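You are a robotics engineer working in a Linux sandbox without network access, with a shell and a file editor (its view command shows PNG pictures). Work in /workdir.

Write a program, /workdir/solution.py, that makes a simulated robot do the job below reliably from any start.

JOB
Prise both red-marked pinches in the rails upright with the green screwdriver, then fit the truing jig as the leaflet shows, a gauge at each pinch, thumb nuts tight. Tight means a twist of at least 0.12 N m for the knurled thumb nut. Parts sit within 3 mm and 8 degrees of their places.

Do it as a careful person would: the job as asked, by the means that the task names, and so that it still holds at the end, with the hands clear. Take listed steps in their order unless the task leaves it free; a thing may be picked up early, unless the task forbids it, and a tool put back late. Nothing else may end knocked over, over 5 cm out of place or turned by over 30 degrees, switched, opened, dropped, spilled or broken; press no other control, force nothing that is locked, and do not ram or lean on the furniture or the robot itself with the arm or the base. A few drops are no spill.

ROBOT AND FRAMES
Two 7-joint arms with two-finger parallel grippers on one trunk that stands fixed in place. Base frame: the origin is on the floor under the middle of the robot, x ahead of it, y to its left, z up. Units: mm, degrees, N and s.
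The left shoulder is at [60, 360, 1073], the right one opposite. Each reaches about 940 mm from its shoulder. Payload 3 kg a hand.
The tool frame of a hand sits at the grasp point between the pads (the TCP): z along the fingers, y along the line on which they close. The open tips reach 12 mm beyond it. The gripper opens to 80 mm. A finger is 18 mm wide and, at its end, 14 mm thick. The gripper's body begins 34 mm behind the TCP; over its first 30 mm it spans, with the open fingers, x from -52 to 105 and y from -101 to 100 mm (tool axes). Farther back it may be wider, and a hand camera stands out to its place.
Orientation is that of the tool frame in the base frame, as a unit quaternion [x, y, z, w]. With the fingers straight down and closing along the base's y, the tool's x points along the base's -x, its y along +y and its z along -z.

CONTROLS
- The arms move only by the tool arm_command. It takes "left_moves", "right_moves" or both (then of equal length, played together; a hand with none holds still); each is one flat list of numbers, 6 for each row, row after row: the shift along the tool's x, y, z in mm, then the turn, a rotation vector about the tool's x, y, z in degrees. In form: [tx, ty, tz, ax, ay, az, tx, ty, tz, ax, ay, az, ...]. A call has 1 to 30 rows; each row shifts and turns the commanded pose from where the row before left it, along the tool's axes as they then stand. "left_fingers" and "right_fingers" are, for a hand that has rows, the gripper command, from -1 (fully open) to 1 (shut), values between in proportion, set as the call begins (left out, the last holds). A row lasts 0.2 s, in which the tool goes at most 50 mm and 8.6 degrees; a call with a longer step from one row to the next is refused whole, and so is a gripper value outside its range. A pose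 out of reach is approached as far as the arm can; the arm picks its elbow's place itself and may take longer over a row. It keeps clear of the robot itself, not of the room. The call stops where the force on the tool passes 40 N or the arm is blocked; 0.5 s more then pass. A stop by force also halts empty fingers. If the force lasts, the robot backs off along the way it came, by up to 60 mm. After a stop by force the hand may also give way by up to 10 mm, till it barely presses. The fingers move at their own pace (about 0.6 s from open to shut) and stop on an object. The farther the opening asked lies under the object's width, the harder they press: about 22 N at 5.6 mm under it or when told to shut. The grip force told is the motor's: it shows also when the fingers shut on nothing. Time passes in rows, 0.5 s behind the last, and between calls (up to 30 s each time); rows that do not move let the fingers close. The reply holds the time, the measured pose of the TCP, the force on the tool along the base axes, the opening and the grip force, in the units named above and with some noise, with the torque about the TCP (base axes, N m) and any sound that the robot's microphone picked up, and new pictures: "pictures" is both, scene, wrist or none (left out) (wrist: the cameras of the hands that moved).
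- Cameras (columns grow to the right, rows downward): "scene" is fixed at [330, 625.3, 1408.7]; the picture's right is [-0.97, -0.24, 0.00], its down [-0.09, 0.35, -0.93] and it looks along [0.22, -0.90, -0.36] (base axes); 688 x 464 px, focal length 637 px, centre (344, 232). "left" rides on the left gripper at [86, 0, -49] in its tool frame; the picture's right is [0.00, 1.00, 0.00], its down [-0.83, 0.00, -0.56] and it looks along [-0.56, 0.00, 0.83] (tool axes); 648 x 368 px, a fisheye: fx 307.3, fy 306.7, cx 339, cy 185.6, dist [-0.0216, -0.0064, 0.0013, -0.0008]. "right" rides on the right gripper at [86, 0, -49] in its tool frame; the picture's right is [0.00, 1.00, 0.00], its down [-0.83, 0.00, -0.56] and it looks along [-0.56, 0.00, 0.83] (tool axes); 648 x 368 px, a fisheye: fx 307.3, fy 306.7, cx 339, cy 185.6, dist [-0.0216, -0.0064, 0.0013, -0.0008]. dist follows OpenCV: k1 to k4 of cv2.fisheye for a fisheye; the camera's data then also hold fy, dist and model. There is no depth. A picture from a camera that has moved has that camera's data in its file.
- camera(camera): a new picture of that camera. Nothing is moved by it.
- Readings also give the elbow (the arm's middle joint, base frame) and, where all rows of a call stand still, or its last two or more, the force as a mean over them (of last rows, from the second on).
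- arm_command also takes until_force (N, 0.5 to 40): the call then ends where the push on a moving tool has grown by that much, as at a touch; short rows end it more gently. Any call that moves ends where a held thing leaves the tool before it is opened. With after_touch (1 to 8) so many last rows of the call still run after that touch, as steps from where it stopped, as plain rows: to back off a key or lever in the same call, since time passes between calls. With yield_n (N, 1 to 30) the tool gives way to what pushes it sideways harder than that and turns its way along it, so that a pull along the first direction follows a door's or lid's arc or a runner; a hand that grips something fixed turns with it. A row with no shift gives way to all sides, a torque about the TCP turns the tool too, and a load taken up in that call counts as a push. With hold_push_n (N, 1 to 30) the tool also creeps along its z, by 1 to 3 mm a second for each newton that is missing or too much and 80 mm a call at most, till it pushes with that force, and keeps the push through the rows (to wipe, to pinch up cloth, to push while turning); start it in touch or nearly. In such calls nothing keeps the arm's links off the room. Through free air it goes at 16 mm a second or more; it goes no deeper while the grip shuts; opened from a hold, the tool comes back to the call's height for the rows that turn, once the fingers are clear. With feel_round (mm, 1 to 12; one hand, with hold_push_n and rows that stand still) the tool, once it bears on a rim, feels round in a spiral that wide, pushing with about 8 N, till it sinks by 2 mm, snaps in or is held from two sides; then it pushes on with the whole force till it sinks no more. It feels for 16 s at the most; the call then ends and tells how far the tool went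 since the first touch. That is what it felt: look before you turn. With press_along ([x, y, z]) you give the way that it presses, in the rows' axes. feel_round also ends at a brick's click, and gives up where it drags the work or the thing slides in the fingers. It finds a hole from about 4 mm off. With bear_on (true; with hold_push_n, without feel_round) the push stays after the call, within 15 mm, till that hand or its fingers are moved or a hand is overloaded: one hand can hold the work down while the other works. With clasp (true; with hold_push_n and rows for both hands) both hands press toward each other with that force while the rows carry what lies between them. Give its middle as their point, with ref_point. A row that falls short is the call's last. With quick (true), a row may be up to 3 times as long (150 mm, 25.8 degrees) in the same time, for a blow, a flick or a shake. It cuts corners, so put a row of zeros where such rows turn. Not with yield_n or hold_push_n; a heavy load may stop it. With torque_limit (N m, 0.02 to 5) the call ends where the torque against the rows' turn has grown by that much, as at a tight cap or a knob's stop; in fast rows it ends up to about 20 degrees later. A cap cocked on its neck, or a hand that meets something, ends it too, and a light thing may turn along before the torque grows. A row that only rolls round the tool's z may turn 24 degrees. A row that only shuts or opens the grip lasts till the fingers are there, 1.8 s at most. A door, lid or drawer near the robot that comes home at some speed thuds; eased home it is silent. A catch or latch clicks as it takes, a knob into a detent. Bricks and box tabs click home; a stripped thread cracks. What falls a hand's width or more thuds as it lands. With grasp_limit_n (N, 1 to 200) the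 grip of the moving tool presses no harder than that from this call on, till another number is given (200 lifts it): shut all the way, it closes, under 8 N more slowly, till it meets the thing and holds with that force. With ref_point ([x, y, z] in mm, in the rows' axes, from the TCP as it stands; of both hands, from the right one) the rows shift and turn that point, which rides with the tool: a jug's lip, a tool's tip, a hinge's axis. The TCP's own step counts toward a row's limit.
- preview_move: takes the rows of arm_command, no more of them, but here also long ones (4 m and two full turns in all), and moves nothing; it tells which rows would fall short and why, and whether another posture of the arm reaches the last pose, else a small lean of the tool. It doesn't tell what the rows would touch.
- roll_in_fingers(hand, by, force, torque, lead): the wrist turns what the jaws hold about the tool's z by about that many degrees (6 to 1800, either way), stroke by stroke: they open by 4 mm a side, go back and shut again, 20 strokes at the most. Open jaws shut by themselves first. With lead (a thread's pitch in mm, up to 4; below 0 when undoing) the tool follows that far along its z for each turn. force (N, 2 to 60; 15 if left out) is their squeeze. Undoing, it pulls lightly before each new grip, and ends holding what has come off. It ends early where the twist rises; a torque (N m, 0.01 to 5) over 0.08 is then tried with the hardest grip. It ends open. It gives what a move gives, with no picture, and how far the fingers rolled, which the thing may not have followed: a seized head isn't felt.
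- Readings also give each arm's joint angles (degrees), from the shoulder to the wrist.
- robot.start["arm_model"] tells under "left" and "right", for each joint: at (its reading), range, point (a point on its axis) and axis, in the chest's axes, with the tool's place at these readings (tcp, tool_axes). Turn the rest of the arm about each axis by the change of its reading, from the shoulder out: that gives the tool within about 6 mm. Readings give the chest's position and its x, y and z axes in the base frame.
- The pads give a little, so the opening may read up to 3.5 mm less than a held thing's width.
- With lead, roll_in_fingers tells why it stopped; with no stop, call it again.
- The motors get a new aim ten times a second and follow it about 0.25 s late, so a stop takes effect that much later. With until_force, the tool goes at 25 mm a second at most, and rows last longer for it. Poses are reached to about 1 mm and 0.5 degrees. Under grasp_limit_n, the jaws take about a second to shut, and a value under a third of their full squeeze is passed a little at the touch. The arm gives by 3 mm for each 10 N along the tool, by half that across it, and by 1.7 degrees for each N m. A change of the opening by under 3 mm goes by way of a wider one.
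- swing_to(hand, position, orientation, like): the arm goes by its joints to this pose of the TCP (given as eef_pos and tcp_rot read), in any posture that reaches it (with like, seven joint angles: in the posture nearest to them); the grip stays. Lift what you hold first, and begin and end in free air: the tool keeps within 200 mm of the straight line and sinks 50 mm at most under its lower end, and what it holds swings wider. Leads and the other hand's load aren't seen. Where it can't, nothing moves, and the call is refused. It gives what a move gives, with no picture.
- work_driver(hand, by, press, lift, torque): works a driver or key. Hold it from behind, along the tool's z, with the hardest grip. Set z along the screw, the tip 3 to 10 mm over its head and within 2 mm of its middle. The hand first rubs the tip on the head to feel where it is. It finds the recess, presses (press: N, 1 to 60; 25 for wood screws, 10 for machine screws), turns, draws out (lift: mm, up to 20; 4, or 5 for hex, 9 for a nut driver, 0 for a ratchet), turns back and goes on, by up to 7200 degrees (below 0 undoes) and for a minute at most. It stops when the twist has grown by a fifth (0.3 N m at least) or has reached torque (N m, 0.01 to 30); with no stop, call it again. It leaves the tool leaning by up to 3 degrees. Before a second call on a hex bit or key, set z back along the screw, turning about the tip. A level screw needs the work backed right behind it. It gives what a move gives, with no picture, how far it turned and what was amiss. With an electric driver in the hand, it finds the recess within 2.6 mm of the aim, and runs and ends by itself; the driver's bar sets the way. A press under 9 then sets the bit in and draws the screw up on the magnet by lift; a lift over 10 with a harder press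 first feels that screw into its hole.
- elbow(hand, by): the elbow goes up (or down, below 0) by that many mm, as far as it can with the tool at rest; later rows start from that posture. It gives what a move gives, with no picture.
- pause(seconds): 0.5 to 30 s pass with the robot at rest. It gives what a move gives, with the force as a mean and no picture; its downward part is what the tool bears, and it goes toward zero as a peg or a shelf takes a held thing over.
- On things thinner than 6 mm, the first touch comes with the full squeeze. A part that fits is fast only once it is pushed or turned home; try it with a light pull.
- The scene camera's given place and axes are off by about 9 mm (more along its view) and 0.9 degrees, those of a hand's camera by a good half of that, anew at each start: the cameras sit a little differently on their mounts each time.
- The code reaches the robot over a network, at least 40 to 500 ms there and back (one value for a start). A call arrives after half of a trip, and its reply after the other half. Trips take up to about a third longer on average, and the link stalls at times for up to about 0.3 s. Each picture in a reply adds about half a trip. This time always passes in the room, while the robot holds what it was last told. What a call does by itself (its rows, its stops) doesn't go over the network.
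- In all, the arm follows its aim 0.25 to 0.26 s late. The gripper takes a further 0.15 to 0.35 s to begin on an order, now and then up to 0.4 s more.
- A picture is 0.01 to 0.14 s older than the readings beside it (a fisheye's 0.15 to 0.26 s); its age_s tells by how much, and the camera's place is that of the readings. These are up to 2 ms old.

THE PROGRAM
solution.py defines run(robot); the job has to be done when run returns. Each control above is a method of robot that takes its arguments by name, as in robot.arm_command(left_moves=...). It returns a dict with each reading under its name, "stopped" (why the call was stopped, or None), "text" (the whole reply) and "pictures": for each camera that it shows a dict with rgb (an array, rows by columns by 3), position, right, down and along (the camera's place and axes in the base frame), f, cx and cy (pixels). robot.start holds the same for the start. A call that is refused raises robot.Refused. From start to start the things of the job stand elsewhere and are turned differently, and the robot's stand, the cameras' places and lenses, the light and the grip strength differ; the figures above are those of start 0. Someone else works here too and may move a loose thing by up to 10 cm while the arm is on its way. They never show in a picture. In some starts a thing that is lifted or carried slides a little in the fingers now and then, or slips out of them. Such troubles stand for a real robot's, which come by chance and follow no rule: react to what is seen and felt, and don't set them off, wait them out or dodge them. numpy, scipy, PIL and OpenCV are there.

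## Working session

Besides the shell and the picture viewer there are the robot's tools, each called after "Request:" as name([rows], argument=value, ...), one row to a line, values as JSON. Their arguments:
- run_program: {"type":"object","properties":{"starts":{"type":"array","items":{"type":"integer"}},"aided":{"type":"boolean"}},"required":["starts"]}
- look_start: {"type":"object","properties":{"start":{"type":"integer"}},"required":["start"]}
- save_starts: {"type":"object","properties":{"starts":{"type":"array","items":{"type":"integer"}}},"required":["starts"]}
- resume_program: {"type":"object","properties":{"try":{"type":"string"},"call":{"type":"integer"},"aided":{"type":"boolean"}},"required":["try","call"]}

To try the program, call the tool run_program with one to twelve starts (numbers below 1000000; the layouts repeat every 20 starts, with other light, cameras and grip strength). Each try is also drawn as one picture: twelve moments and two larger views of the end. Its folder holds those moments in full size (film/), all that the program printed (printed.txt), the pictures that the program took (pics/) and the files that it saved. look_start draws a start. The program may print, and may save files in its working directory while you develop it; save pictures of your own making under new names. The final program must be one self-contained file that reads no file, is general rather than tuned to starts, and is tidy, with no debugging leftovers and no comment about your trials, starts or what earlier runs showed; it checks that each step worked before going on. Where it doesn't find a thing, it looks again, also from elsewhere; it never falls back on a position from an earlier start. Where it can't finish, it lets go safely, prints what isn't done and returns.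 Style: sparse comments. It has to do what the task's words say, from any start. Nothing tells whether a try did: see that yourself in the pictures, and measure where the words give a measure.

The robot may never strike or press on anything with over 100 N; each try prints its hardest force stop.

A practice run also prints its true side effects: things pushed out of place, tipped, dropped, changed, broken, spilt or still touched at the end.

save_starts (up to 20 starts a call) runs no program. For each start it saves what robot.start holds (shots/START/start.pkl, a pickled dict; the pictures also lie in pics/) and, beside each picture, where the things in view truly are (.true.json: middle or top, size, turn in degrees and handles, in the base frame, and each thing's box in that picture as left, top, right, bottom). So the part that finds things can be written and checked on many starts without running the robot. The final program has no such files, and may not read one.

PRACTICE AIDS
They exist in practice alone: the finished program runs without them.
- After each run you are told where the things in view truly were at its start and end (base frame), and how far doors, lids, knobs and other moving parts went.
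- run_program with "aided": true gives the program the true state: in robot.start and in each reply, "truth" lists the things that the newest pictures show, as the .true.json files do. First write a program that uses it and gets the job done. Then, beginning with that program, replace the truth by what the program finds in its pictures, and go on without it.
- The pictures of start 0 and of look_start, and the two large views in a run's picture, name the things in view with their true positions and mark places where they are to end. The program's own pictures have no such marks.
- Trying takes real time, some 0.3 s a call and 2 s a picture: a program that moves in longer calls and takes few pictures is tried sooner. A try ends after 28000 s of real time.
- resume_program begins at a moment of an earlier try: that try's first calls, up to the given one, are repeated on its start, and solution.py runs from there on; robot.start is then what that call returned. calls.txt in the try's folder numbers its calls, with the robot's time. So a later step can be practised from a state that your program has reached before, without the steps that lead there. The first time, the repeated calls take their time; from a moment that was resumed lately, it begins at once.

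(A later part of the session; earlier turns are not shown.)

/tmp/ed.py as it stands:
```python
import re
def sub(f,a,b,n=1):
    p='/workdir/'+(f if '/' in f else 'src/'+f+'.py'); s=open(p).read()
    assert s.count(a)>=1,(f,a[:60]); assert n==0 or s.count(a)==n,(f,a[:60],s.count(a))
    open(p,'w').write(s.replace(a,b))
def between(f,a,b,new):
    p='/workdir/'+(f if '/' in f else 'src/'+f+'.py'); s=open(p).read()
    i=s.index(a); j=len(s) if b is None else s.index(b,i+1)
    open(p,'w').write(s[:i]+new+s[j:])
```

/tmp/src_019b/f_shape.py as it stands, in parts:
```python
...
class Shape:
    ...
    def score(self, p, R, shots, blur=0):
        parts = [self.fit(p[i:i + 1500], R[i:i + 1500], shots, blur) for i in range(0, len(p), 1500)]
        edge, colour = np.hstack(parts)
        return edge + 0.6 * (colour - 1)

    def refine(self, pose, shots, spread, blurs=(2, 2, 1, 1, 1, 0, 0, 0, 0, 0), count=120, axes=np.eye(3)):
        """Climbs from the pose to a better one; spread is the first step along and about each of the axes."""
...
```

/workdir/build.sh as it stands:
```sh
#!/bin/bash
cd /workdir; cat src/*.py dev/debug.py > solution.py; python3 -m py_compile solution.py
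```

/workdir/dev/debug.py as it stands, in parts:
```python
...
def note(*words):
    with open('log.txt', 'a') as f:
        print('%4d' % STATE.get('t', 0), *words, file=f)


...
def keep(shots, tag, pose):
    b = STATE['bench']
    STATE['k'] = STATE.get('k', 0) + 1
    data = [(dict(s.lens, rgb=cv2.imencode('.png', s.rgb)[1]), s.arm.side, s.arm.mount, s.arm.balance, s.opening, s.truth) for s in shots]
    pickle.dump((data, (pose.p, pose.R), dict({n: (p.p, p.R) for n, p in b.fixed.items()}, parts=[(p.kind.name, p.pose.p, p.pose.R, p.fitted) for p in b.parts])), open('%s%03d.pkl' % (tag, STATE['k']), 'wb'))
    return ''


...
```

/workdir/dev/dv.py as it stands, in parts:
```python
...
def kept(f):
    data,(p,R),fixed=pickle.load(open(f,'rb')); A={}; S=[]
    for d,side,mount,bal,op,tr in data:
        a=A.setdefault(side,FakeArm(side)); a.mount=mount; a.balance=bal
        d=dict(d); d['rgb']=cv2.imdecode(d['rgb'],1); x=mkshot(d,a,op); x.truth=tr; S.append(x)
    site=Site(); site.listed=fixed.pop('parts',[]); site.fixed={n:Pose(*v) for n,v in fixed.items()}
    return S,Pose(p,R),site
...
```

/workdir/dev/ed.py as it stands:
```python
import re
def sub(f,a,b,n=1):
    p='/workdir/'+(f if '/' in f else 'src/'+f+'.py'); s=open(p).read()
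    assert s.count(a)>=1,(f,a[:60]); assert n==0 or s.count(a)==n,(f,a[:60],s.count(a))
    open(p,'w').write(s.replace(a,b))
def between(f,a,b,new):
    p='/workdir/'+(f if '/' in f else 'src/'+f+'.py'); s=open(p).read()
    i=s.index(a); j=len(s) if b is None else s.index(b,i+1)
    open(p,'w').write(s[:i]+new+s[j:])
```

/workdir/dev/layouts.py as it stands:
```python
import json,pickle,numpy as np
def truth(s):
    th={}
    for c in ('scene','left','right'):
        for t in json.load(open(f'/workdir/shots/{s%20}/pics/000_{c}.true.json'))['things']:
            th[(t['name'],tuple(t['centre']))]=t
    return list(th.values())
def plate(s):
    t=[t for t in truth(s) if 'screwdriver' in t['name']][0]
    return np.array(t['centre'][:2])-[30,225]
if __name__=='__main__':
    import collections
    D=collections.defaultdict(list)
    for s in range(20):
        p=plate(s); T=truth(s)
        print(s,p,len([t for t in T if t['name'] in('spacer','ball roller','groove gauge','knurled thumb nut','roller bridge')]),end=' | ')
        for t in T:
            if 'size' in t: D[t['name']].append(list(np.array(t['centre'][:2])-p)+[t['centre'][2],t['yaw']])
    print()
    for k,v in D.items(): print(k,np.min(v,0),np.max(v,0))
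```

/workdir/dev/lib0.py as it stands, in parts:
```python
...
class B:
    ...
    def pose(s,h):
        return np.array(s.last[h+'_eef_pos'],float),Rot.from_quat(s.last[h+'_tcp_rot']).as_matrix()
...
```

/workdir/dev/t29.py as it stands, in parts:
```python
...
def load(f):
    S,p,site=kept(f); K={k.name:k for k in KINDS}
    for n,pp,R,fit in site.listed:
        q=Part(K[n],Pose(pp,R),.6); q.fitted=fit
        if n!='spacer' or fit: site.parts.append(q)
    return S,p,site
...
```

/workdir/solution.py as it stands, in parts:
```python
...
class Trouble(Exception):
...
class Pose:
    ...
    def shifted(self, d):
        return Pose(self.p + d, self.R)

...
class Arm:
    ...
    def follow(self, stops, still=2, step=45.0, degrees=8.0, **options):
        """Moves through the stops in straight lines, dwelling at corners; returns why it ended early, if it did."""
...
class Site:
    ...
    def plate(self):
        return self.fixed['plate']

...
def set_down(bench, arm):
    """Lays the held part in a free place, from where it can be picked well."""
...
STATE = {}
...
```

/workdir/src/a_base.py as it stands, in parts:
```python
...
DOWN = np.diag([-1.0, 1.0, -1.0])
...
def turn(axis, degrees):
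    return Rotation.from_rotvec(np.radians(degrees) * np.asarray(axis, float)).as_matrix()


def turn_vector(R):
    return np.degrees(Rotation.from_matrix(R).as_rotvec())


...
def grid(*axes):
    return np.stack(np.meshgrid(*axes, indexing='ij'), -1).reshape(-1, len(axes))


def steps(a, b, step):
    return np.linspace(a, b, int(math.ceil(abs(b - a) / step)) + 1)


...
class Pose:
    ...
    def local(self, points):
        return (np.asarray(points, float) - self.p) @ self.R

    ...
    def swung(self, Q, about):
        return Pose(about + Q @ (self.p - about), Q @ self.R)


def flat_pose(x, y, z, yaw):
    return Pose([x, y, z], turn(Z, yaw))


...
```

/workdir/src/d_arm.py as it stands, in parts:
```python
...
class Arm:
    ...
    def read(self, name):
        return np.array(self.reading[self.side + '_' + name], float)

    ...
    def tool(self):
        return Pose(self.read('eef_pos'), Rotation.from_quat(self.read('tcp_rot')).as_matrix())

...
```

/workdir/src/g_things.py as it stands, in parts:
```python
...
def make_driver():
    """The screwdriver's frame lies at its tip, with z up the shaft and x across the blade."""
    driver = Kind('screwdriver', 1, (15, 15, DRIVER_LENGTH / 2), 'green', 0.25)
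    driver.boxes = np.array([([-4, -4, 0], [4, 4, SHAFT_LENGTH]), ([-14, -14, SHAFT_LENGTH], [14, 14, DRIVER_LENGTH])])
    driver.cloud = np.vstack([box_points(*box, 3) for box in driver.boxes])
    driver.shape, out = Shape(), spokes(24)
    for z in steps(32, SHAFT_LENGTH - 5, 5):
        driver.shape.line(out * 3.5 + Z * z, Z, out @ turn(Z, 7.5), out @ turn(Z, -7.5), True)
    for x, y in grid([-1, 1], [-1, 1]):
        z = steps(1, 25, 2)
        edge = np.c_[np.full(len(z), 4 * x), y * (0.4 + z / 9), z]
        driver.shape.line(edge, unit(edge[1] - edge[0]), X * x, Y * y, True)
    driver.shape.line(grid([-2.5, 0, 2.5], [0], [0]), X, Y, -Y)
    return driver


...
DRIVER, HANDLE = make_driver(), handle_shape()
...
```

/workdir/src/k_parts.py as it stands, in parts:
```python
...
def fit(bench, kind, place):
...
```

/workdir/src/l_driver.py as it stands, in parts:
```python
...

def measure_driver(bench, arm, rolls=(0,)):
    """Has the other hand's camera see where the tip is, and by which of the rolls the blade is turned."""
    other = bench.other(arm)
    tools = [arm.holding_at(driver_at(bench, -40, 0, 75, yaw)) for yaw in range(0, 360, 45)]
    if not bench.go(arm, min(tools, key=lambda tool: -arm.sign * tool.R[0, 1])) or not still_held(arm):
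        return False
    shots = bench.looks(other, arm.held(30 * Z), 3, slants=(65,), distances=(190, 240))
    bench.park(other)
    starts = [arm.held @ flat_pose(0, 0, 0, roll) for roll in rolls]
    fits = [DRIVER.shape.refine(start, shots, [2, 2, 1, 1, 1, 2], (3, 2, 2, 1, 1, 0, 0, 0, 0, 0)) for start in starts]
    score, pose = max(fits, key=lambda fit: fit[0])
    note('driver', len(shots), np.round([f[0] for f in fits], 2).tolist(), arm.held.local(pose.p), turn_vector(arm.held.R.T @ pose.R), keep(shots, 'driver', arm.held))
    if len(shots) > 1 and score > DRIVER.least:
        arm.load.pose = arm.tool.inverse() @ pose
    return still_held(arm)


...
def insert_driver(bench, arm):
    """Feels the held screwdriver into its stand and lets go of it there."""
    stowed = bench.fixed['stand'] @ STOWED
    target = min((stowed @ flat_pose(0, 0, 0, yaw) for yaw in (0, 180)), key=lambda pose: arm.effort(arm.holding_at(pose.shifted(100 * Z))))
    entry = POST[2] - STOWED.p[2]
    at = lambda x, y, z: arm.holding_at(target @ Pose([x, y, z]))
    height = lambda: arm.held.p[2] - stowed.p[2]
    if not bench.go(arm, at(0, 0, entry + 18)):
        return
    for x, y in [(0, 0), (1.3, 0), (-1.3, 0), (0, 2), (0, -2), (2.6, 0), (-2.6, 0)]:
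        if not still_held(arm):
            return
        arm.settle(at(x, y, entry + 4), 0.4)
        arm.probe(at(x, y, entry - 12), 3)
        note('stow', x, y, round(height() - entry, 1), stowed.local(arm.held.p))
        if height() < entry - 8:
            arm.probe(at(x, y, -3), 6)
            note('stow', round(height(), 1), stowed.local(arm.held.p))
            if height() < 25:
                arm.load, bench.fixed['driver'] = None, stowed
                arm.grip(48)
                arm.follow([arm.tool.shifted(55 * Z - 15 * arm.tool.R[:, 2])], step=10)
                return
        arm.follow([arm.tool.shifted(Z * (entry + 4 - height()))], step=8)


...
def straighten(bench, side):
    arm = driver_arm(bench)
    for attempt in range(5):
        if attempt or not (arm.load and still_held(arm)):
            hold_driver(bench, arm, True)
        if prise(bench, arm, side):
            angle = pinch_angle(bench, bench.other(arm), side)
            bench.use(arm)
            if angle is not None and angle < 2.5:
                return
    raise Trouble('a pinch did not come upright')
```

```bash
cd /workdir; sed -n '/driver grip/,/inspect/p' data/r019/79/log.txt | grep -v "elbow\|lean\|no route" | cut -c1-140; grep -c "^ *[0-9]* driver [0-9]" data/r01[89]/*/log.txt | tr '\n' ' '; grep -h "^ *[0-9]* pinch" data/r01[89]/*/log.txt | sed -E 's/\[[^]]*\]//' | awk '{$1="";print}' | tr '\n' ';'
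```

```text
 176 driver grip 35
 221 driver 3 [0.5] [ 1.2 -0.9  2.1] [-0.3  0.3  5.4] 
 229 floor [ 0.7 57.8  5.1] True
 236 wedged [ 1.9 84.6 11.3] False
 259 driver 3 [0.51] [-0.4  0.8  1.1] [ 0.3 -0.1  4. ] 
 267 floor [-0.1 57.7  3.9] True
 277 wedged [ 3.4 83.6 12. ] False
 298 driver 3 [0.25] [ 7.5 -4.2  0. ] [-1.8  3.4  2.8] 
 306 floor [-1.1 57.4 16.8] False
 328 driver 3 [0.24] [ 1.2 -1.3  0.5] [ 0.2 -1.9 -7.7] 
 339 floor [ 0.7 58.2  3.1] True
 345 wedged [ 3.5 84.  12.2] False
 367 driver 3 [0.46] [11.2 -1.8  0.4] [ -0.   -3.1 -11.1] 
 376 floor [ 1.1 58.2  3.2] True
 384 wedged [ 3.1 85.1  8.9] True
 420 pinch 1 3.2 104 [-36.6  83.8 141.5] {'near': -0.7, 'far ': 18.0}
 436 floor [ -0.4 -58.6   1.6] True
 443 wedged [ -2.1 -86.3   8.6] True
 479 pinch -1 3.9 96 [ -2.4 -87.6 146.7] {'far ': -1.1, 'near': -0.7}
 507 driver 3 [0.55] [ 1.3 -0.   1.4] [-0.1 -0.9 -0.6] 
 520 stow 0 0 0.0 [  1.6  -0.4 100. ]
 529 stow 1.3 0 -0.1 [ 1.8 -0.1 99.9]
 539 stow -1.3 0 -0.2 [-1.8 -1.1 99.8]
 548 stow 0 2 -0.2 [ 0.1  1.5 99.8]
 553 stow 0 -2 -0.2 [ 0.  -2.1 99.8]
 563 stow 2.6 0 -11.8 [ 2.2  0.2 88.2]
 569 stow 0.1 [3.3 0.6 0.1]
 589 inspect gauge right [  39.8 -202.9   14. ] 0 0.51 TRUE[-0.  -0.1 -0.6] t0
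data/r018/40/log.txt:2 data/r018/41/log.txt:2 data/r018/42/log.txt:2 data/r018/43/log.txt:2 data/r018/44/log.txt:0 data/r018/45/log.txt:2 data/r018/46/log.txt:2 data/r018/47/log.txt:2 data/r018/48/log.txt:2 data/r018/49/log.txt:2 data/r019/60/log.txt:2 data/r019/66/log.txt:2 data/r019/67/log.txt:2 data/r019/69/log.txt:2 data/r019/71/log.txt:2 data/r019/72/log.txt:2 data/r019/74/log.txt:2 data/r019/77/log.txt:2 data/r019/78/log.txt:3 data/r019/79/log.txt:6  pinch 1 3.8 112 {'near': -0.8, 'far ': 18.0}; pinch -1 3.3 82 {'far ': -1.1, 'near': -0.8}; pinch 1 3.7 109 {'near': -1.0, 'far ': 18.0}; pinch -1 3.6 84 {'far ': -1.3}; pinch 1 3.3 128 {'near': -1.5, 'far ': 18.0}; pinch -1 3.2 112 {'far ': -0.5, 'near': -1.5}; pinch 1 3.1 95 {'near': -0.4, 'far ': 18.0}; pinch -1 3.5 102 {'far ': -0.2, 'near': -0.4}; pinch 1 4.2 123 {'near': -1.5, 'far ': 18.0}; pinch -1 3.9 126 {'far ': -1.5, 'near': -1.5}; pinch 1 3.1 94 {'near': -1.2, 'far ': 18.0}; pinch -1 3.6 101 {'far ': -0.8, 'near': -1.2}; pinch 1 3.6 86 {'near': -1.4, 'far ': 18.0}; pinch -1 3.0 82 {'far ': -0.7, 'near': -1.4}; pinch 1 3.8 114 {'near': -0.7, 'far ': 18.0}; pinch -1 4.6 93 {'far ': -0.2}; pinch 1 4.0 125 {'near': -0.9, 'far ': 18.0}; pinch -1 3.9 114 {'far ': -1.0, 'near': -0.9}; pinch 1 3.5 125 {'near': -1.1, 'far ': 18.0}; pinch -1 3.3 86 {'far ': -0.8, 'near': -1.1}; pinch 1 3.6 89 {'near': -1.5, 'far ': 18.0}; pinch -1 3.1 68 {'far ': 0.6, 'near': -1.5}; pinch 1 3.3 102 {'near': -0.5, 'far ': 18.0}; pinch -1 3.9 97 {'far ': -0.8, 'near': -0.5}; pinch 1 3.3 117 {'near': -0.2, 'far ': 18.0}; pinch -1 3.6 98 {'far ': -0.8, 'near': -0.2}; pinch 1 3.7 103 {'near': -1.4, 'far ': 18.0}; pinch -1 3.3 89 {'far ': -0.5}; pinch 1 3.3 110 {'near': -0.8, 'far ': 18.0}; pinch -1 3.5 105 {'far ': -0.7}; pinch 1 3.9 114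 {'near': -1.4, 'far ': 18.0}; pinch -1 3.4 90 {'far ': -1.4}; pinch 1 3.6 126 {'near': -1.0, 'far ': 18.0}; pinch -1 3.3 95 {'far ': -1.4, 'near': -1.0}; pinch 1 3.2 98 {'near': -1.5, 'far ': 18.0}; pinch -1 3.7 105 {'far ': -0.7, 'near': -1.5}; pinch 1 3.2 104 {'near': -0.7, 'far ': 18.0}; pinch -1 3.9 96 {'far ': -1.1, 'near': -0.7};
```

```bash
cd /workdir; for f in data/r01[89]/*/log.txt; do echo -n "${f:8:4} "; grep -h "^ *[0-9]* \(driver [0-9g]\|wedged\|stow\)" $f | sed -E 's/^ *[0-9]+ //; s/  */ /g; s/\[ /[/g; s/driver 3 //; s/wedged \[[^ ]* [^ ]* /w/; s/\] True//; s/stow ([^ ]* [^ ]*) [^ ]* \[.*/s(\1)/; s/stow.*//' | tr '\n' ' ' | cut -c1-200; echo; done; python3 - <<'E'
import json,glob
for n in (0,19,7):
  for f in glob.glob(f'/workdir/shots/{n}/pics/*scene*.true.json'):
    T=json.load(open(f)); T=T if isinstance(T,list) else T.get('things',T)
    print([ {k:t[k] for k in t if k in('name','centre','yaw','tilt')} for t in T if 'screwdriver' in t['name']])
E
```

```text
8/40 driver grip 45 0.54 [0.5 -0.7 2. ] [0.2 -0.1 -1.9]  w8.9 w9.  0.53 [-0.3 0.7 0.6] [-0.1 0. -0.5]  s(0 0) s(1.3 0)  

8/41 driver grip 40 0.55 [1.8 -0.3 0.1] [0. 0.1 -0.5]  w7.6 w8.2 0.53 [0.3 0.3 3.3] [0.1 -0.4 -1.2]  s(0 0)  

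8/42 driver grip 45 0.54 [0.5 -1. 1.1] [-0.3 0.1 2.3]  w9.7 w9.1 0.56 [0.6 1. 1.6] [0.6 -0.5 -2.3]  s(0 0)  

8/43 driver grip 15 0.46 [0.9 -0.4 2.1] [-0. -0.1 2.7]  w9.6 w9.6 0.44 [-1.5 -0.4 0.9] [-0.3 0.5 0.3]  s(0 0)  

8/44 driver grip 40 

8/45 driver grip 45 0.57 [0.7 -0.2 2.3] [-0.1 0.1 0.7]  w7.7 w7.9 0.56 [-0.2 -0.2 1.2] [0.1 0. -1.7]  s(0 0) s(1.3 0)  

8/46 driver grip 15 0.45 [0.3 -0.8 -0.5] [-0.1 -0.9 0.8]  w8.5 w7.7 0.4 [-3.7 0.2 -0.9] [0.1 1.1 1.1]  s(0 0)  

8/47 driver grip 35 0.52 [0.1 -0.1 0.5] [-0.1 -0.2 1.1]  w8.6 w8.4 0.52 [-1.1 -0.1 2.7] [0.3 0.3 -4.2]  s(0 0) s(1.3 0)  

8/48 driver grip 40 0.51 [0.4 -0.5 1.2] [0. 0.2 -2.3]  w9.4 w8.9 0.51 [0.9 0.9 2.3] [0.2 -0.4 -2. ]  s(0 0)  

8/49 driver grip 40 0.56 [-0.5 -0.1 0.4] [0.1 0.3 -1.6]  w8.5 w8.4 0.55 [1.6 0.1 1.5] [-0.1 -0.6 2.6]  s(0 0)  

9/60 driver grip 45 [0.55] [1.2 -0.3 1.3] [-0.1 -0.4 1.5]  w8.9 w8.7 [0.5] [0.6 0.1 0.4] [0. -0.2 0.1]  s(0 0) s(1.3 0) s(-1.3 0) s(0 2) s(0 -2) s(2.6 0)  

9/66 driver grip 10 [0.48] [-1.6 -0.6 -0.9] [-0.2 0.1 -2.8]  w9.6 w9.8 [0.48] [-0.1 -0.6 0.8] [0. 0.3 -0.5]  s(0 0)  

9/67 driver grip 35 [0.52] [1.9 -0.3 2.1] [-0. -0.2 2.6]  w10.1 w9.3 [0.52] [-2.2 1.2 2.3] [0.6 1. -4.6]  s(0 0)  

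9/69 driver grip 40 [0.53] [-0.3 -0.7 1.6] [0.1 -0.3 -3.1]  w9.5 w9.8 [0.52] [-0.7 0.2 2.2] [-0.3 0.4 2.8]  s(0 0)  

9/71 driver grip 45 [0.54] [0.6 -0. -1. ] [-0.1 1.4 1. ]  w8.6 w8.1 [0.49] [1.6 0.5 2.6] [0.3 -0.4 -5. ]  s(0 0)  

9/72 driver grip 40 [0.51] [0.8 1.5 -0.9] [0.6 0.3 -2. ]  w9.2 w8.7 [0.53] [1.1 -1.1 1.5] [-0.4 -0.4 2.2]  s(0 0) s(1.3 0)  

9/74 driver grip 25 [0.52] [0.3 -0.8 1.6] [-0.4 -0.1 2.1]  w9.8 w9.3 [0.54] [-1.7 0.9 1.8] [0.4 0.7 -1.6]  s(0 0) s(1.3 0)  

9/77 driver grip 10 [0.46] [-0.3 0.2 -0.4] [0.2 -0.2 -1.7]  w8.6 w8.5 [0.45] [-1.6 -1.3 1. ] [-0.6 0.8 2.7]  s(0 0)  

9/78 driver grip 20 [0.48] [-0.7 0.1 0.7] [0.1 0.1 -0.5]  w17. ] False [0.46] [1.3 0. 1.2] [-0.2 -0.6 2.1]  w8.7 w9.1 [0.46] [-0.6 0. 0.4] [0.1 0.7 0.1]  s(0 0)  

9/79 driver grip 35 [0.5] [1.2 -0.9 2.1] [-0.3 0.3 5.4]  w11.3] False [0.51] [-0.4 0.8 1.1] [0.3 -0.1 4. ]  w12. ] False [0.25] [7.5 -4.2 0. ] [-1.8 3.4 2.8]  [0.24] [1.2 -1.3 0.5] [0.2 -1.9 -7.7]  w12.2] 

[{'name': 'green flat screwdriver', 'centre': [620.0, 225.0, 1070.0], 'yaw': 47.0, 'tilt': 90}]
[{'name': 'green flat screwdriver', 'centre': [520.0, 175.0, 1070.0], 'yaw': 47.0, 'tilt': 90}]
[{'name': 'green flat screwdriver', 'centre': [520.0, 175.0, 1070.0], 'yaw': 47.0, 'tilt': 90}]
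```

```bash
cd /workdir; cat > /tmp/e.py <<'E'
exec(open('/workdir/dev/ed.py').read())
sub('l_driver',"def measure_driver(",'''def fit_driver(held, tool, shots, rolls):
    """The screwdriver's pose, given that it may have swung or slid between the pads, which square its handle."""
    starts = [held.swung(turn(tool.R[:, 1], angle), tool.p) @ flat_pose(0, 0, slide, roll)
              for angle, slide, roll in grid(steps(-15, 15, 0.75), steps(-16, 8, 4), rolls)]
    scores = DRIVER.shape.score(np.array([s.p for s in starts]), np.array([s.R for s in starts]), shots, 2)
    starts = [held] + [starts[k] for k in np.argsort(-scores)[:4 * len(rolls)]]
    fits = [DRIVER.shape.refine(start, shots, [2, 2, 1.5, 1, 1, 0], (3, 2, 2, 1, 1, 0, 0, 0, 0, 0)) for start in starts]
    return max(fits, key=lambda fit: fit[0])


def measure_driver(''')
between('l_driver',"    starts = [arm.held @ flat_pose(0, 0, 0, roll)","    if len(shots) > 1 and score > DRIVER","""    score, pose = fit_driver(arm.held, arm.tool, shots, rolls)
    note('driver', len(shots), round(score, 2), arm.held.local(pose.p), turn_vector(arm.held.R.T @ pose.R), keep(shots, 'driver', arm.held))
""")
sub('l_driver',"for x, y in [(0, 0), (1.3, 0), (-1.3, 0), (0, 2), (0, -2), (2.6, 0), (-2.6, 0)]:","for y, x in grid([0, 2, -2], [0, 1.3, -1.3, 2.6, -2.6, 3.9, -3.9]):")
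sub('l_driver',"    for attempt in range(5):\n        if attempt or","    for attempt in range(7):\n        if attempt or")
sub('g_things',"'green', 0.25)","'green', 0.3)")
E
python3 /tmp/e.py; cat > dev/t37.py <<'E'
exec(open('/workdir/dev/dv.py').read())
for f in sys.argv[1:]:
    S,held,site=kept(f); tool=held@Pose([0,0,180],DOWN); t=time.time()
    out=[]
    for rolls in ((0,),(0,45,90,-45)):
        h=held if len(rolls)==1 else held@flat_pose(0,0,0,45)
        sc,p=fit_driver(h,tool,S,rolls); out+=[round(sc,2),held.local(p.p).round(1),turn_vector(held.R.T@p.R).round(1)]
    print(f[-17:],*out,'%.0fs'%(time.time()-t),flush=True)
E
export OMP_NUM_THREADS=1; (python3 dev/t37.py data/r019/7[79]/driver* >/tmp/o1 2>&1 & python3 dev/t37.py data/r019/{60,66,67,71}/driver* > /tmp/o2 2>&1; wait); cat /tmp/o1 /tmp/o2
```

```text
/77/driver001.pkl 0.45 [-0.4  0.1 -0. ] [ 0.2 -0.1 -0. ] 0.45 [-0.4  0.1 -0. ] [ 0.2 -0.1 -0. ] 2s
/77/driver002.pkl 0.45 [-1.8 -1.1  2.9] [-0.4  0.8 -0. ] 0.45 [-1.8 -1.1  2.9] [-0.4  0.8 -0. ] 2s
/79/driver002.pkl 0.49 [ 0.9 -0.4  1.6] [0.1 0.5 0. ] 0.49 [ 0.9 -0.4  1.6] [0.1 0.5 0. ] 2s
/79/driver003.pkl 0.51 [-0.4  1.2  1. ] [ 0.6 -0.   0. ] 0.51 [-0.4  1.1  1. ] [ 0.6 -0.  -0. ] 2s
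/79/driver004.pkl 0.48 [12.5 -2.6  0.2] [-0.5 -3.7  0. ] 0.48 [12.5 -2.6  0.2] [-0.5 -3.7  0. ] 2s
/79/driver005.pkl 0.48 [11.8 -1.4  2.1] [-0.2 -3.7  0. ] 0.48 [11.8 -1.4  2.1] [-0.2 -3.7  0. ] 2s
/79/driver006.pkl 0.45 [11.7 -1.1  0.5] [ 0.3 -3.4 -0. ] 0.45 [11.8 -1.1  0.4] [ 0.3 -3.4 -0. ] 2s
/79/driver007.pkl 0.56 [ 1.3 -0.   1.4] [-0.1 -0.9 -0. ] 0.56 [ 1.3 -0.   1.4] [-0.1 -0.9  0. ] 2s
/60/driver001.pkl 0.54 [ 1.3 -0.1  1.8] [ 0.1 -0.4  0. ] 0.54 [ 1.3 -0.1  1.8] [ 0.1 -0.4  0. ] 2s
/60/driver002.pkl 0.53 [0.3 0.2 3.7] [ 0.1 -0.1  0. ] 0.53 [0.3 0.2 3.7] [ 0.1 -0.1  0. ] 2s
/66/driver001.pkl 0.47 [-1.8 -0.8 -1.1] [-0.4  0.2 -0. ] 0.47 [-1.7 -0.8 -1.1] [-0.3  0.   0. ] 2s
/66/driver002.pkl 0.48 [-0.2 -0.6  0.8] [-0.   0.4 -0. ] 0.48 [-0.2 -0.6  0.8] [-0.   0.4 -0. ] 2s
/67/driver001.pkl 0.52 [ 1.8 -0.2  2. ] [ 0.  -0.1  0. ] 0.52 [ 1.8 -0.2  2. ] [ 0.  -0.2  0. ] 2s
/67/driver002.pkl 0.52 [-1.9  0.7  2.1] [0.3 0.7 0. ] 0.52 [-1.9  0.7  2.1] [0.3 0.7 0. ] 2s
/71/driver001.pkl 0.54 [0.9 0.1 3.1] [0.  1.2 0. ] 0.55 [ 0.5 -0.1 -1.1] [-0.1  1.4  0. ] 2s
/71/driver002.pkl 0.48 [1.7 0.1 3.2] [-0.1 -0.5 -0. ] 0.48 [1.7 0.1 3.2] [-0.1 -0.5 -0. ] 2s
```

```bash
cd /workdir; cat > dev/hook_driver.py <<'E'


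_prise = prise


def prise(bench, arm, side):
    if side < 0 and not STATE.get('laid'):
        STATE['laid'] = True
        part = arm.load
        set_down(bench, arm)
        bench.parts.remove(part)
        note('LAID', bench.plate.local(part.pose(155 * Z)), part.pose.R[:, 2])
        arm.follow([arm.tool.shifted(120 * Z)])
        return False
    return _prise(bench, arm, side)


def fit(bench, kind, place):
    raise Trouble('end of test')
E
./build.sh; cat dev/hook_driver.py >> solution.py
```

```text
(no output)
```

Request:
run_program(starts=[82,83,87,88], aided=true)

```text
start 82: the program ran to its end; ended at 486 s after 292 calls; force stops 0; side effects: rail driver on the floor; picture: runs/020_start82/film.png
truly, at the start (base frame, mm): groove gauge middle [617.0, -326.0, 979.0], turned -89.0 degrees; groove gauge middle [690.0, -422.0, 973.0], turned -43.0 degrees; spacer middle [509.0, -164.0, 964.0], turned 108.0 degrees; spacer middle [654.0, -128.0, 964.0], turned 114.0 degrees; ball roller middle [621.0, -30.0, 977.0], turned -61.0 degrees; ball roller middle [502.0, -66.0, 965.0], turned 26.0 degrees; spacer middle [461.0, -226.0, 964.0], turned -110.0 degrees; spacer middle [598.0, -439.0, 964.0], turned -25.0 degrees; roller bridge middle [507.0, 29.0, 964.0], turned -121.0 degrees; knurled thumb nut middle [562.0, -357.0, 986.0], turned 34.0 degrees; knurled thumb nut middle [578.0, -397.0, 986.0], turned -89.0 degrees; green flat screwdriver middle [620.0, 125.0, 1070.0], turned 47.0 degrees; jig parts board middle [556.0, -362.0, 972.0], turned -89.0 degrees; near pinched rail middle [588.0, -15.0, 982.0], turned to 18.0 degrees (shut -2.0, open 24.0); far pinched rail middle [592.0, -185.0, 982.0], turned to 18.0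 degrees (shut -2.0, open 24.0)
truly, at the end (base frame, mm): groove gauge middle [617.0, -326.0, 979.0], turned -89.0 degrees; groove gauge middle [690.0, -422.0, 973.0], turned -43.0 degrees; spacer middle [509.0, -164.0, 964.0], turned 108.0 degrees; spacer middle [654.0, -128.0, 964.0], turned 114.0 degrees; ball roller middle [621.0, -30.0, 977.0], turned -61.0 degrees; ball roller middle [502.0, -66.0, 965.0], turned 26.0 degrees; spacer middle [461.0, -226.0, 964.0], turned -110.0 degrees; spacer middle [598.0, -439.0, 964.0], turned -25.0 degrees; roller bridge middle [507.0, 29.0, 964.0], turned -121.0 degrees; knurled thumb nut middle [562.0, -357.0, 986.0], turned 34.0 degrees; knurled thumb nut middle [578.0, -397.0, 986.0], turned -89.0 degrees; vice jaw middle [358.0, 500.0, 970.0], slid to 0.0 (shut 0.0, open 80.0); jig parts board middle [556.0, -362.0, 972.0], turned -89.0 degrees
truly, parts that move: near pinched rail turns from -2 (shut) to 24 (open) degrees: 18 at the start, -1.1 to 18 on the way, -1.1 at the end; far pinched rail turns from -2 (shut) to 24 (open) degrees: 18 at the start, 18 to 18 on the way, 18 at the end; top tool cabinet drawer slides from 0 (shut) to 375 (open) mm: 0 at the start, 0 to 0 on the way, 0 at the end; vice jaw slides from 0 (shut) to 80 (open) mm: 0 at the start, 0 to 0 on the way, 0 at the end; vice screw bar turns from 0 (shut) to 200 (open) degrees: 0 at the start, 0 to 0 on the way, 0 at the end; bottom left small parts cabinet drawer slides from 0 (shut) to 125 (open) mm: 0 at the start, 0 to 0 on the way, 0 at the end; second tool cabinet drawer slides from 0 (shut) to 375 (open) mm: 0 at the start, 0 to 0 on the way, 0 at the end; bottom right small parts cabinet drawer slides from 0 (shut) to 125 (open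) mm: 0 at the start, 0 to 0 on the way, 0 at the end
Stopped: the screwdriver slipped from the hand and was not found. Not done: prising the far pinch, putting the screwdriver back, fitting a gauge, fitting a gauge, fitting a spacer, fitting a spacer, fitting a roller, fitting a roller, fitting a spacer, fitting a spacer, fitting a bridge, fitting a thumb nut, fitting a thumb nut, checking a gauge, checking a gauge.

start 83: the program ran to its end; ended at 1117 s after 714 calls; force stops 0; side effects: none; picture: runs/020_start83/film.png
truly, at the start (base frame, mm): groove gauge middle [480.0, -203.0, 979.0], turned -90.0 degrees; groove gauge middle [463.0, -324.0, 973.0], turned -14.0 degrees; spacer middle [315.0, 142.0, 964.0], turned 32.0 degrees; spacer middle [339.0, 23.0, 964.0], turned -169.0 degrees; ball roller middle [375.0, 103.0, 965.0], turned 26.0 degrees; ball roller middle [467.0, 39.0, 979.0], turned -94.0 degrees; spacer middle [514.0, -199.0, 964.0], turned -94.0 degrees; spacer middle [323.0, -314.0, 964.0], turned 146.0 degrees; roller bridge middle [405.0, 244.0, 964.0], turned 5.0 degrees; knurled thumb nut middle [376.0, -144.0, 967.0], turned 117.0 degrees; knurled thumb nut middle [403.0, -319.0, 967.0], turned -150.0 degrees; green flat screwdriver middle [470.0, 225.0, 1070.0], turned 47.0 degrees; jig parts board middle [418.0, -238.0, 972.0], turned -90.0 degrees; near pinched rail middle [438.0, 85.0, 982.0], turned to 18.0 degrees (shut -2.0, open 24.0); far pinched rail middle [442.0, -85.0, 982.0], turned to 18.0 degrees (shut -2.0, open 24.0); jig leaflet middle [635.0, -20.0, 1093.0], turned -90.0 degrees
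truly, at the end (base frame, mm): groove gauge middle [480.0, -203.0, 979.0], turned -90.0 degrees; groove gauge middle [463.0, -324.0, 973.0], turned -14.0 degrees; spacer middle [315.0, 142.0, 964.0], turned 32.0 degrees; spacer middle [339.0, 23.0, 964.0], turned -169.0 degrees; ball roller middle [376.0, 103.0, 965.0], turned 26.0 degrees; ball roller middle [467.0, 39.0, 979.0], turned -94.0 degrees; spacer middle [514.0, -199.0, 964.0], turned -94.0 degrees; spacer middle [323.0, -314.0, 964.0], turned 146.0 degrees; roller bridge middle [405.0, 244.0, 964.0], turned 5.0 degrees; knurled thumb nut middle [376.0, -144.0, 967.0], turned 117.0 degrees; knurled thumb nut middle [403.0, -319.0, 967.0], turned -150.0 degrees; jig parts board middle [418.0, -238.0, 972.0], turned -90.0 degrees; vice jaw middle [208.0, 600.0, 970.0], slid to 0.0 (shut 0.0, open 80.0); green flat screwdriver middle [320.0, 73.0, 974.0], turned -122.0 degrees; near pinched rail middle [436.0, 85.0, 982.0], turned to -1.3 degrees (shut -2.0, open 24.0); far pinched rail middle [442.0, -85.0, 982.0], turned to 18.0 degrees (shut -2.0, open 24.0)
truly, parts that move: near pinched rail turns from -2 (shut) to 24 (open) degrees: 18 at the start, -1.3 to 18 on the way, -1.3 at the end; far pinched rail turns from -2 (shut) to 24 (open) degrees: 18 at the start, 18 to 18 on the way, 18 at the end; top tool cabinet drawer slides from 0 (shut) to 375 (open) mm: 0 at the start, 0 to 0 on the way, 0 at the end; vice jaw slides from 0 (shut) to 80 (open) mm: 0 at the start, 0 to 0 on the way, 0 at the end; vice screw bar turns from 0 (shut) to 200 (open) degrees: 0 at the start, 0 to 0 on the way, 0 at the end; bottom left small parts cabinet drawer slides from 0 (shut) to 125 (open) mm: 0 at the start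, 0 to 0 on the way, 0 at the end
Stopped: the screwdriver could not be taken up. Not done: prising the far pinch, putting the screwdriver back, fitting a gauge, fitting a gauge, fitting a spacer, fitting a spacer, fitting a roller, fitting a roller, fitting a spacer, fitting a spacer, fitting a bridge, fitting a thumb nut, fitting a thumb nut, checking a gauge, checking a gauge.

start 87: the program ran to its end; ended at 457 s after 288 calls; force stops 0; side effects: rail driver on the floor; picture: runs/020_start87/film.png
truly, at the start (base frame, mm): groove gauge middle [562.0, -190.0, 973.0], turned 108.0 degrees; groove gauge middle [515.0, -347.0, 979.0], turned -93.0 degrees; spacer middle [378.0, -76.0, 964.0], turned 31.0 degrees; spacer middle [402.0, -223.0, 964.0], turned 25.0 degrees; ball roller middle [419.0, -26.0, 965.0], turned -163.0 degrees; ball roller middle [612.0, -343.0, 965.0], turned -3.0 degrees; spacer middle [512.0, 35.0, 976.0], turned -48.0 degrees; spacer middle [365.0, -382.0, 964.0], turned -72.0 degrees; roller bridge middle [416.0, 184.0, 964.0], turned 6.0 degrees; knurled thumb nut middle [431.0, -132.0, 971.0], turned -89.0 degrees; knurled thumb nut middle [413.0, -340.0, 986.0], turned -46.0 degrees; green flat screwdriver middle [520.0, 175.0, 1070.0], turned 47.0 degrees; jig parts board middle [454.0, -309.0, 972.0], turned -93.0 degrees; far pinched rail middle [492.0, -135.0, 982.0], turned to 18.0 degrees (shut -2.0, open 24.0); jig leaflet middle [685.0, -70.0, 1093.0], turned -90.0 degrees; near pinched rail middle [488.0, 35.0, 982.0], turned to 18.0 degrees (shut -2.0, open 24.0)
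truly, at the end (base frame, mm): groove gauge middle [562.0, -190.0, 973.0], turned 108.0 degrees; groove gauge middle [515.0, -347.0, 979.0], turned -93.0 degrees; spacer middle [378.0, -76.0, 964.0], turned 31.0 degrees; spacer middle [402.0, -223.0, 964.0], turned 25.0 degrees; ball roller middle [419.0, -26.0, 965.0], turned -163.0 degrees; ball roller middle [612.0, -343.0, 965.0], turned -3.0 degrees; spacer middle [512.0, 35.0, 976.0], turned -48.0 degrees; spacer middle [365.0, -382.0, 964.0], turned -72.0 degrees; roller bridge middle [416.0, 184.0, 964.0], turned 6.0 degrees; knurled thumb nut middle [431.0, -132.0, 971.0], turned -89.0 degrees; knurled thumb nut middle [413.0, -340.0, 986.0], turned -46.0 degrees; jig parts board middle [454.0, -309.0, 972.0], turned -93.0 degrees; vice jaw middle [258.0, 550.0, 970.0], slid to 0.0 (shut 0.0, open 80.0); vice screw bar middle [183.0, 550.0, 946.0], turned to 0.0 degrees (shut 0.0, open 200.0); far pinched rail middle [492.0, -135.0, 982.0], turned to 18.0 degrees (shut -2.0, open 24.0)
truly, parts that move: far pinched rail turns from -2 (shut) to 24 (open) degrees: 18 at the start, 18 to 18 on the way, 18 at the end; near pinched rail turns from -2 (shut) to 24 (open) degrees: 18 at the start, -1 to 18 on the way, -1 at the end; top tool cabinet drawer slides from 0 (shut) to 375 (open) mm: 0 at the start, 0 to 0 on the way, -0 at the end; second tool cabinet drawer slides from 0 (shut) to 375 (open) mm: 0 at the start, 0 to 0 on the way, 0 at the end; vice jaw slides from 0 (shut) to 80 (open) mm: 0 at the start, 0 to 0 on the way, 0 at the end; bottom right small parts cabinet drawer slides from 0 (shut) to 125 (open) mm: 0 at the start, 0 to 0 on the way, 0 at the end; vice screw bar turns from 0 (shut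) to 200 (open) degrees: 0 at the start, 0 to 0 on the way, 0 at the end; bottom left small parts cabinet drawer slides from 0 (shut) to 125 (open) mm: 0 at the start, 0 to 0 on the way, 0 at the end
Stopped: the screwdriver slipped from the hand and was not found. Not done: prising the far pinch, putting the screwdriver back, fitting a gauge, fitting a gauge, fitting a spacer, fitting a spacer, fitting a roller, fitting a roller, fitting a spacer, fitting a spacer, fitting a bridge, fitting a thumb nut, fitting a thumb nut, checking a gauge, checking a gauge.

start 88: the program ran to its end; ended at 459 s after 290 calls; force stops 0; side effects: rail driver on the floor; picture: runs/020_start88/film.png
truly, at the start (base frame, mm): groove gauge middle [616.0, -216.0, 973.0], turned 95.0 degrees; groove gauge middle [580.0, -273.0, 979.0], turned -90.0 degrees; spacer middle [408.0, -106.0, 964.0], turned 61.0 degrees; spacer middle [509.0, 13.0, 976.0], turned -80.0 degrees; ball roller middle [458.0, 41.0, 965.0], turned -56.0 degrees; ball roller middle [603.0, -143.0, 965.0], turned 172.0 degrees; spacer middle [566.0, -26.0, 976.0], turned -114.0 degrees; spacer middle [645.0, -280.0, 964.0], turned 27.0 degrees; roller bridge middle [424.0, 205.0, 964.0], turned -31.0 degrees; knurled thumb nut middle [521.0, -119.0, 981.0], turned 85.0 degrees; knurled thumb nut middle [502.0, -297.0, 986.0], turned 176.0 degrees; green flat screwdriver middle [570.0, 225.0, 1070.0], turned 47.0 degrees; near pinched rail middle [538.0, 85.0, 982.0], turned to 18.0 degrees (shut -2.0, open 24.0); jig parts board middle [518.0, -238.0, 972.0], turned -90.0 degrees; far pinched rail middle [542.0, -85.0, 982.0], turned to 18.0 degrees (shut -2.0, open 24.0); jig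 leaflet middle [735.0, -20.0, 1093.0], turned -90.0 degrees
truly, at the end (base frame, mm): groove gauge middle [616.0, -216.0, 973.0], turned 95.0 degrees; groove gauge middle [580.0, -273.0, 979.0], turned -90.0 degrees; spacer middle [408.0, -106.0, 964.0], turned 61.0 degrees; spacer middle [509.0, 13.0, 976.0], turned -80.0 degrees; ball roller middle [458.0, 41.0, 965.0], turned -56.0 degrees; ball roller middle [603.0, -143.0, 965.0], turned 172.0 degrees; spacer middle [566.0, -26.0, 976.0], turned -114.0 degrees; spacer middle [645.0, -280.0, 964.0], turned 27.0 degrees; roller bridge middle [424.0, 205.0, 964.0], turned -31.0 degrees; knurled thumb nut middle [521.0, -119.0, 981.0], turned 85.0 degrees; knurled thumb nut middle [502.0, -297.0, 986.0], turned 176.0 degrees; vice jaw middle [308.0, 600.0, 970.0], slid to 0.0 (shut 0.0, open 80.0); jig parts board middle [518.0, -238.0, 972.0], turned -90.0 degrees; vice screw bar middle [233.0, 600.0, 946.0], turned to 0.0 degrees (shut 0.0, open 200.0)
truly, parts that move: near pinched rail turns from -2 (shut) to 24 (open) degrees: 18 at the start, -1.5 to 18 on the way, -1.5 at the end; far pinched rail turns from -2 (shut) to 24 (open) degrees: 18 at the start, 18 to 18 on the way, 18 at the end; top tool cabinet drawer slides from 0 (shut) to 375 (open) mm: 0 at the start, 0 to 0 on the way, -0 at the end; vice jaw slides from 0 (shut) to 80 (open) mm: 0 at the start, 0 to 0 on the way, 0 at the end; second tool cabinet drawer slides from 0 (shut) to 375 (open) mm: 0 at the start, 0 to 0 on the way, 0 at the end; bottom right small parts cabinet drawer slides from 0 (shut) to 125 (open) mm: 0 at the start, 0 to 0 on the way, 0 at the end; vice screw bar turns from 0 (shut) to 200 (open) degrees: 0 at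 the start, 0 to 0 on the way, 0 at the end; third tool cabinet drawer slides from 0 (shut) to 375 (open) mm: 0 at the start, 0 to 0 on the way, 0 at the end
Stopped: the screwdriver slipped from the hand and was not found. Not done: prising the far pinch, putting the screwdriver back, fitting a gauge, fitting a gauge, fitting a spacer, fitting a spacer, fitting a roller, fitting a roller, fitting a spacer, fitting a spacer, fitting a bridge, fitting a thumb nut, fitting a thumb nut, checking a gauge, checking a gauge.
```

```bash
cd /workdir; mkdir -p data/r020; for n in 82 83 87 88; do mkdir -p data/r020/$n; cp runs/020_start$n/*.pkl runs/020_start$n/log.txt data/r020/$n/ 2>/dev/null || (d=$(dirname $(find runs/020_start$n -name log.txt)); cp $d/*.pkl $d/log.txt data/r020/$n/); done; cat > /tmp/f.sh <<'E'
g () { sed -n "/${3:-stow}/,\$p" data/r$1/$2/log.txt | grep -v "elbow\|stow\|lean" | sed -E 's/np.float64//g; s/  */ /g; s/\[ /[/g; s/; the commanded pose is now the measured one//; s/([0-9]\.[0-9]{2})[0-9]+/\1/g' | cut -c1-${4:-130}; }
cpy () { for d in runs/$1_start*; do n=${d##*start}; mkdir -p data/r$1/$n; s=$(dirname $(find $d -name log.txt)); cp $s/*.pkl $s/log.txt $d/calls.txt data/r$1/$n/ 2>/dev/null; done; }
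E
. /tmp/f.sh; g 020 83 "set down" | head -60; for n in 82 87 88; do g 020 $n "set down" | head -4; done
```

```text
 336 set down [-98.1 -33.6 -10.2] 45 55 [-0.5 -0.6 -2.1]
 340 LAID [-8.9 57.4 78. ] [0.6 0.6 0.6]
 354 in stand? -0.53 [-1.2 -2.3 183.3] 
 416 lying? [-93.7 124.3 8. ] 0.44 [-93. 117.5 3.1] [0.5 0.8 0. ]
 416 lying? [-108.6 84.4 8. ] 0.45 [-93. 117.3 3.1] [0.5 0.8 0. ]
 416 lying? [-63.8 154.2 8. ] 0.45 [-93. 117.3 3.1] [0.5 0.8 0. ]
 416 lying? [294.4 -344.3 33. ] 0.45 [-93. 117.3 3.1] [0.5 0.8 0. ]
 416 lying? [-108.6 164.2 68. ] 0.45 [-93. 117.3 3.1] [0.5 0.8 0. ]
 416 lying? [145.1 -344.3 33. ] 0.45 [-93. 117.3 3.1] [0.5 0.8 0. ]
 445 close 0.42 [-93.2 117.3 2.7] [0.5 0.8 0. ] TRUE[1.5 0.6 -0.6] t90 
 445 lift driver 0 []
 445 lift driver 0 []
 461 in stand? -0.55 [-0. 1.4 167.7] 
 528 lying? [-73.8 134.3 8. ] 0.34 [-92.5 116.9 3.8] [0.5 0.8 0. ]
 528 lying? [-113.6 79.5 8. ] 0.47 [-92.6 116.7 3.6] [0.5 0.8 0. ]
 528 lying? [294.4 -344.3 33. ] 0.47 [-92.6 116.7 3.6] [0.5 0.8 0. ]
 528 lying? [289.6 298.7 33. ] 0.47 [-92.6 116.7 3.6] [0.5 0.8 0. ]
 528 lying? [160. -344.3 33. ] 0.47 [-92.6 116.7 3.6] [0.5 0.8 0. ]
 528 lying? [289.6 253.8 33. ] 0.47 [-92.6 116.7 3.6] [0.5 0.8 0. ]
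 555 close 0.38 [-93.2 117.2 3.1] [0.5 0.8 0. ] TRUE[1.5 0.7 -0.9] t90 
 555 lift driver 0 []
 570 in stand? -0.55 [-3.6 1.9 169.3] 
 637 lying? [-73.8 134.3 8. ] 0.35 [-92.4 117. 4. ] [0.5 0.8 0. ]
 637 lying? [-113.6 74.5 8. ] 0.48 [-92.5 116.7 3.7] [0.5 0.8 0. ]
 637 lying? [294.4 -344.3 33. ] 0.48 [-92.5 116.7 3.7] [0.5 0.8 0. ]
 637 lying? [-108.6 114.4 8. ] 0.48 [-92.5 116.7 3.7] [0.5 0.8 0. ]
 637 lying? [289.6 298.7 33. ] 0.48 [-92.5 116.7 3.7] [0.5 0.8 0. ]
 637 lying? [140.1 -344.3 33. ] 0.48 [-92.5 116.7 3.7] [0.5 0.8 0. ]
 665 close 0.44 [-93.4 117. 2.8] [0.5 0.8 0. ] TRUE[1.7 0.9 -0.5] t90 
 665 lift driver 0 []
 681 in stand? -0.48 [2.6 -4.3 179.1] 
 750 lying? [-73.8 134.3 8. ] 0.37 [-92.6 117.1 3.6] [0.5 0.8 0. ]
 750 lying? [-113.6 79.5 8. ] 0.49 [-92.6 116.9 3.6] [0.5 0.8 0. ]
 750 lying? [294.4 -344.3 33. ] 0.49 [-92.6 116.9 3.6] [0.5 0.8 0. ]
 750 lying? [289.6 298.7 33. ] 0.49 [-92.6 116.9 3.6] [0.5 0.8 0. ]
 750 lying? [145.1 -344.3 33. ] 0.49 [-92.6 116.9 3.6] [0.5 0.8 0. ]
 750 lying? [289.6 253.8 33. ] 0.49 [-92.6 116.9 3.6] [0.5 0.8 0. ]
 779 close 0.45 [-93.3 117.1 3.2] [0.5 0.8 -0. ] TRUE[1.6 0.8 -1.2] t90 
 779 lift driver 0 []
 794 in stand? -0.54 [0.1 0.8 164.8] 
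 861 lying? [-73.8 134.3 8. ] 0.36 [-92.5 116.9 3.9] [0.5 0.8 0. ]
 861 lying? [-103.6 104.4 8. ] 0.47 [-92.3 117. 3.7] [0.5 0.8 0. ]
 861 lying? [294.4 -344.3 33. ] 0.47 [-92.3 117. 3.7] [0.5 0.8 0. ]
 861 lying? [-108.6 64.5 68. ] 0.47 [-92.3 117. 3.7] [0.5 0.8 0. ]
 861 lying? [289.6 283.7 33. ] 0.47 [-92.3 117. 3.7] [0.5 0.8 0. ]
 861 lying? [145.1 -344.3 33. ] 0.47 [-92.3 117. 3.7] [0.5 0.8 0. ]
 875 !! right stopped in row 11 (right hand): the arm was blocked [339.1 -335.9 1277.2]
 877 !! right stopped in row 6 (right hand): the arm was blocked [336.7 -351.9 1299.5]
 889 close 0.42 [-93.2 116.9 3.4] [0.5 0.8 -0. ] TRUE[1.6 1. -1.3] t90 
 893 lift driver 0 []
 905 in stand? -0.47 [2.5 -8.1 187.8] 
 972 lying? [-73.8 134.3 8. ] 0.36 [-92.5 116.9 3.9] [0.5 0.8 0. ]
 972 lying? [-113.6 74.5 8. ] 0.49 [-92.5 116.9 3.6] [0.5 0.8 0. ]
 972 lying? [294.4 -344.3 33. ] 0.49 [-92.5 116.9 3.6] [0.5 0.8 0. ]
 972 lying? [-108.6 114.4 8. ] 0.49 [-92.5 116.9 3.6] [0.5 0.8 0. ]
 972 lying? [289.6 293.7 33. ] 0.49 [-92.5 116.9 3.6] [0.5 0.8 0. ]
 972 lying? [135.1 -344.3 33. ] 0.49 [-92.5 116.9 3.6] [0.5 0.8 0. ]
1003 close 0.38 [-92.7 116.6 2.9] [0.5 0.8 -0. ] TRUE[1.2 1.1 -1.2] t90 
1003 lift driver 0 []
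1019 in stand? -0.49 [8.2 -5.8 192.8] 
 292 set down [-97.3 -19.3 -9.5] 37 82 [0.3 0.7 -2.4]
 296 LAID [-250.9 -19.4 11.8] [-1. -0. 0.1]
 310 in stand? -0.52 [2.9 2.1 235.9] 
 371 lying? [-128.6 -338.9 68. ] -0.02 [-99.1 -345.3 57.8] [-1. 0. 0.1]
 281 set down [-96.9 87.1 -7.7] 46 81 [0.5 -1. -1.5]
 285 LAID [-205. -21.1 17.5] [-0.7 -0.7 0.2]
 296 in stand? -0.55 [0.2 -0.6 168. ] 
 358 lying? [279.4 -343.9 33. ] 0.0 [261.8 -349.7 24.2] [1. 0. 0.]
 270 set down [-97.2 -19.5 -4.3] 45 85 [0.3 0.2 1.8]
 274 LAID [-205.8 -129.3 8.8] [-0.7 -0.7 0.1]
 286 in stand? -0.53 [-1.9 0.6 218.8] 
 344 lying? [260.1 -338.6 68. ] 0.15 [269. -310.4 81.4] [-0.5 0. 0.9]
```

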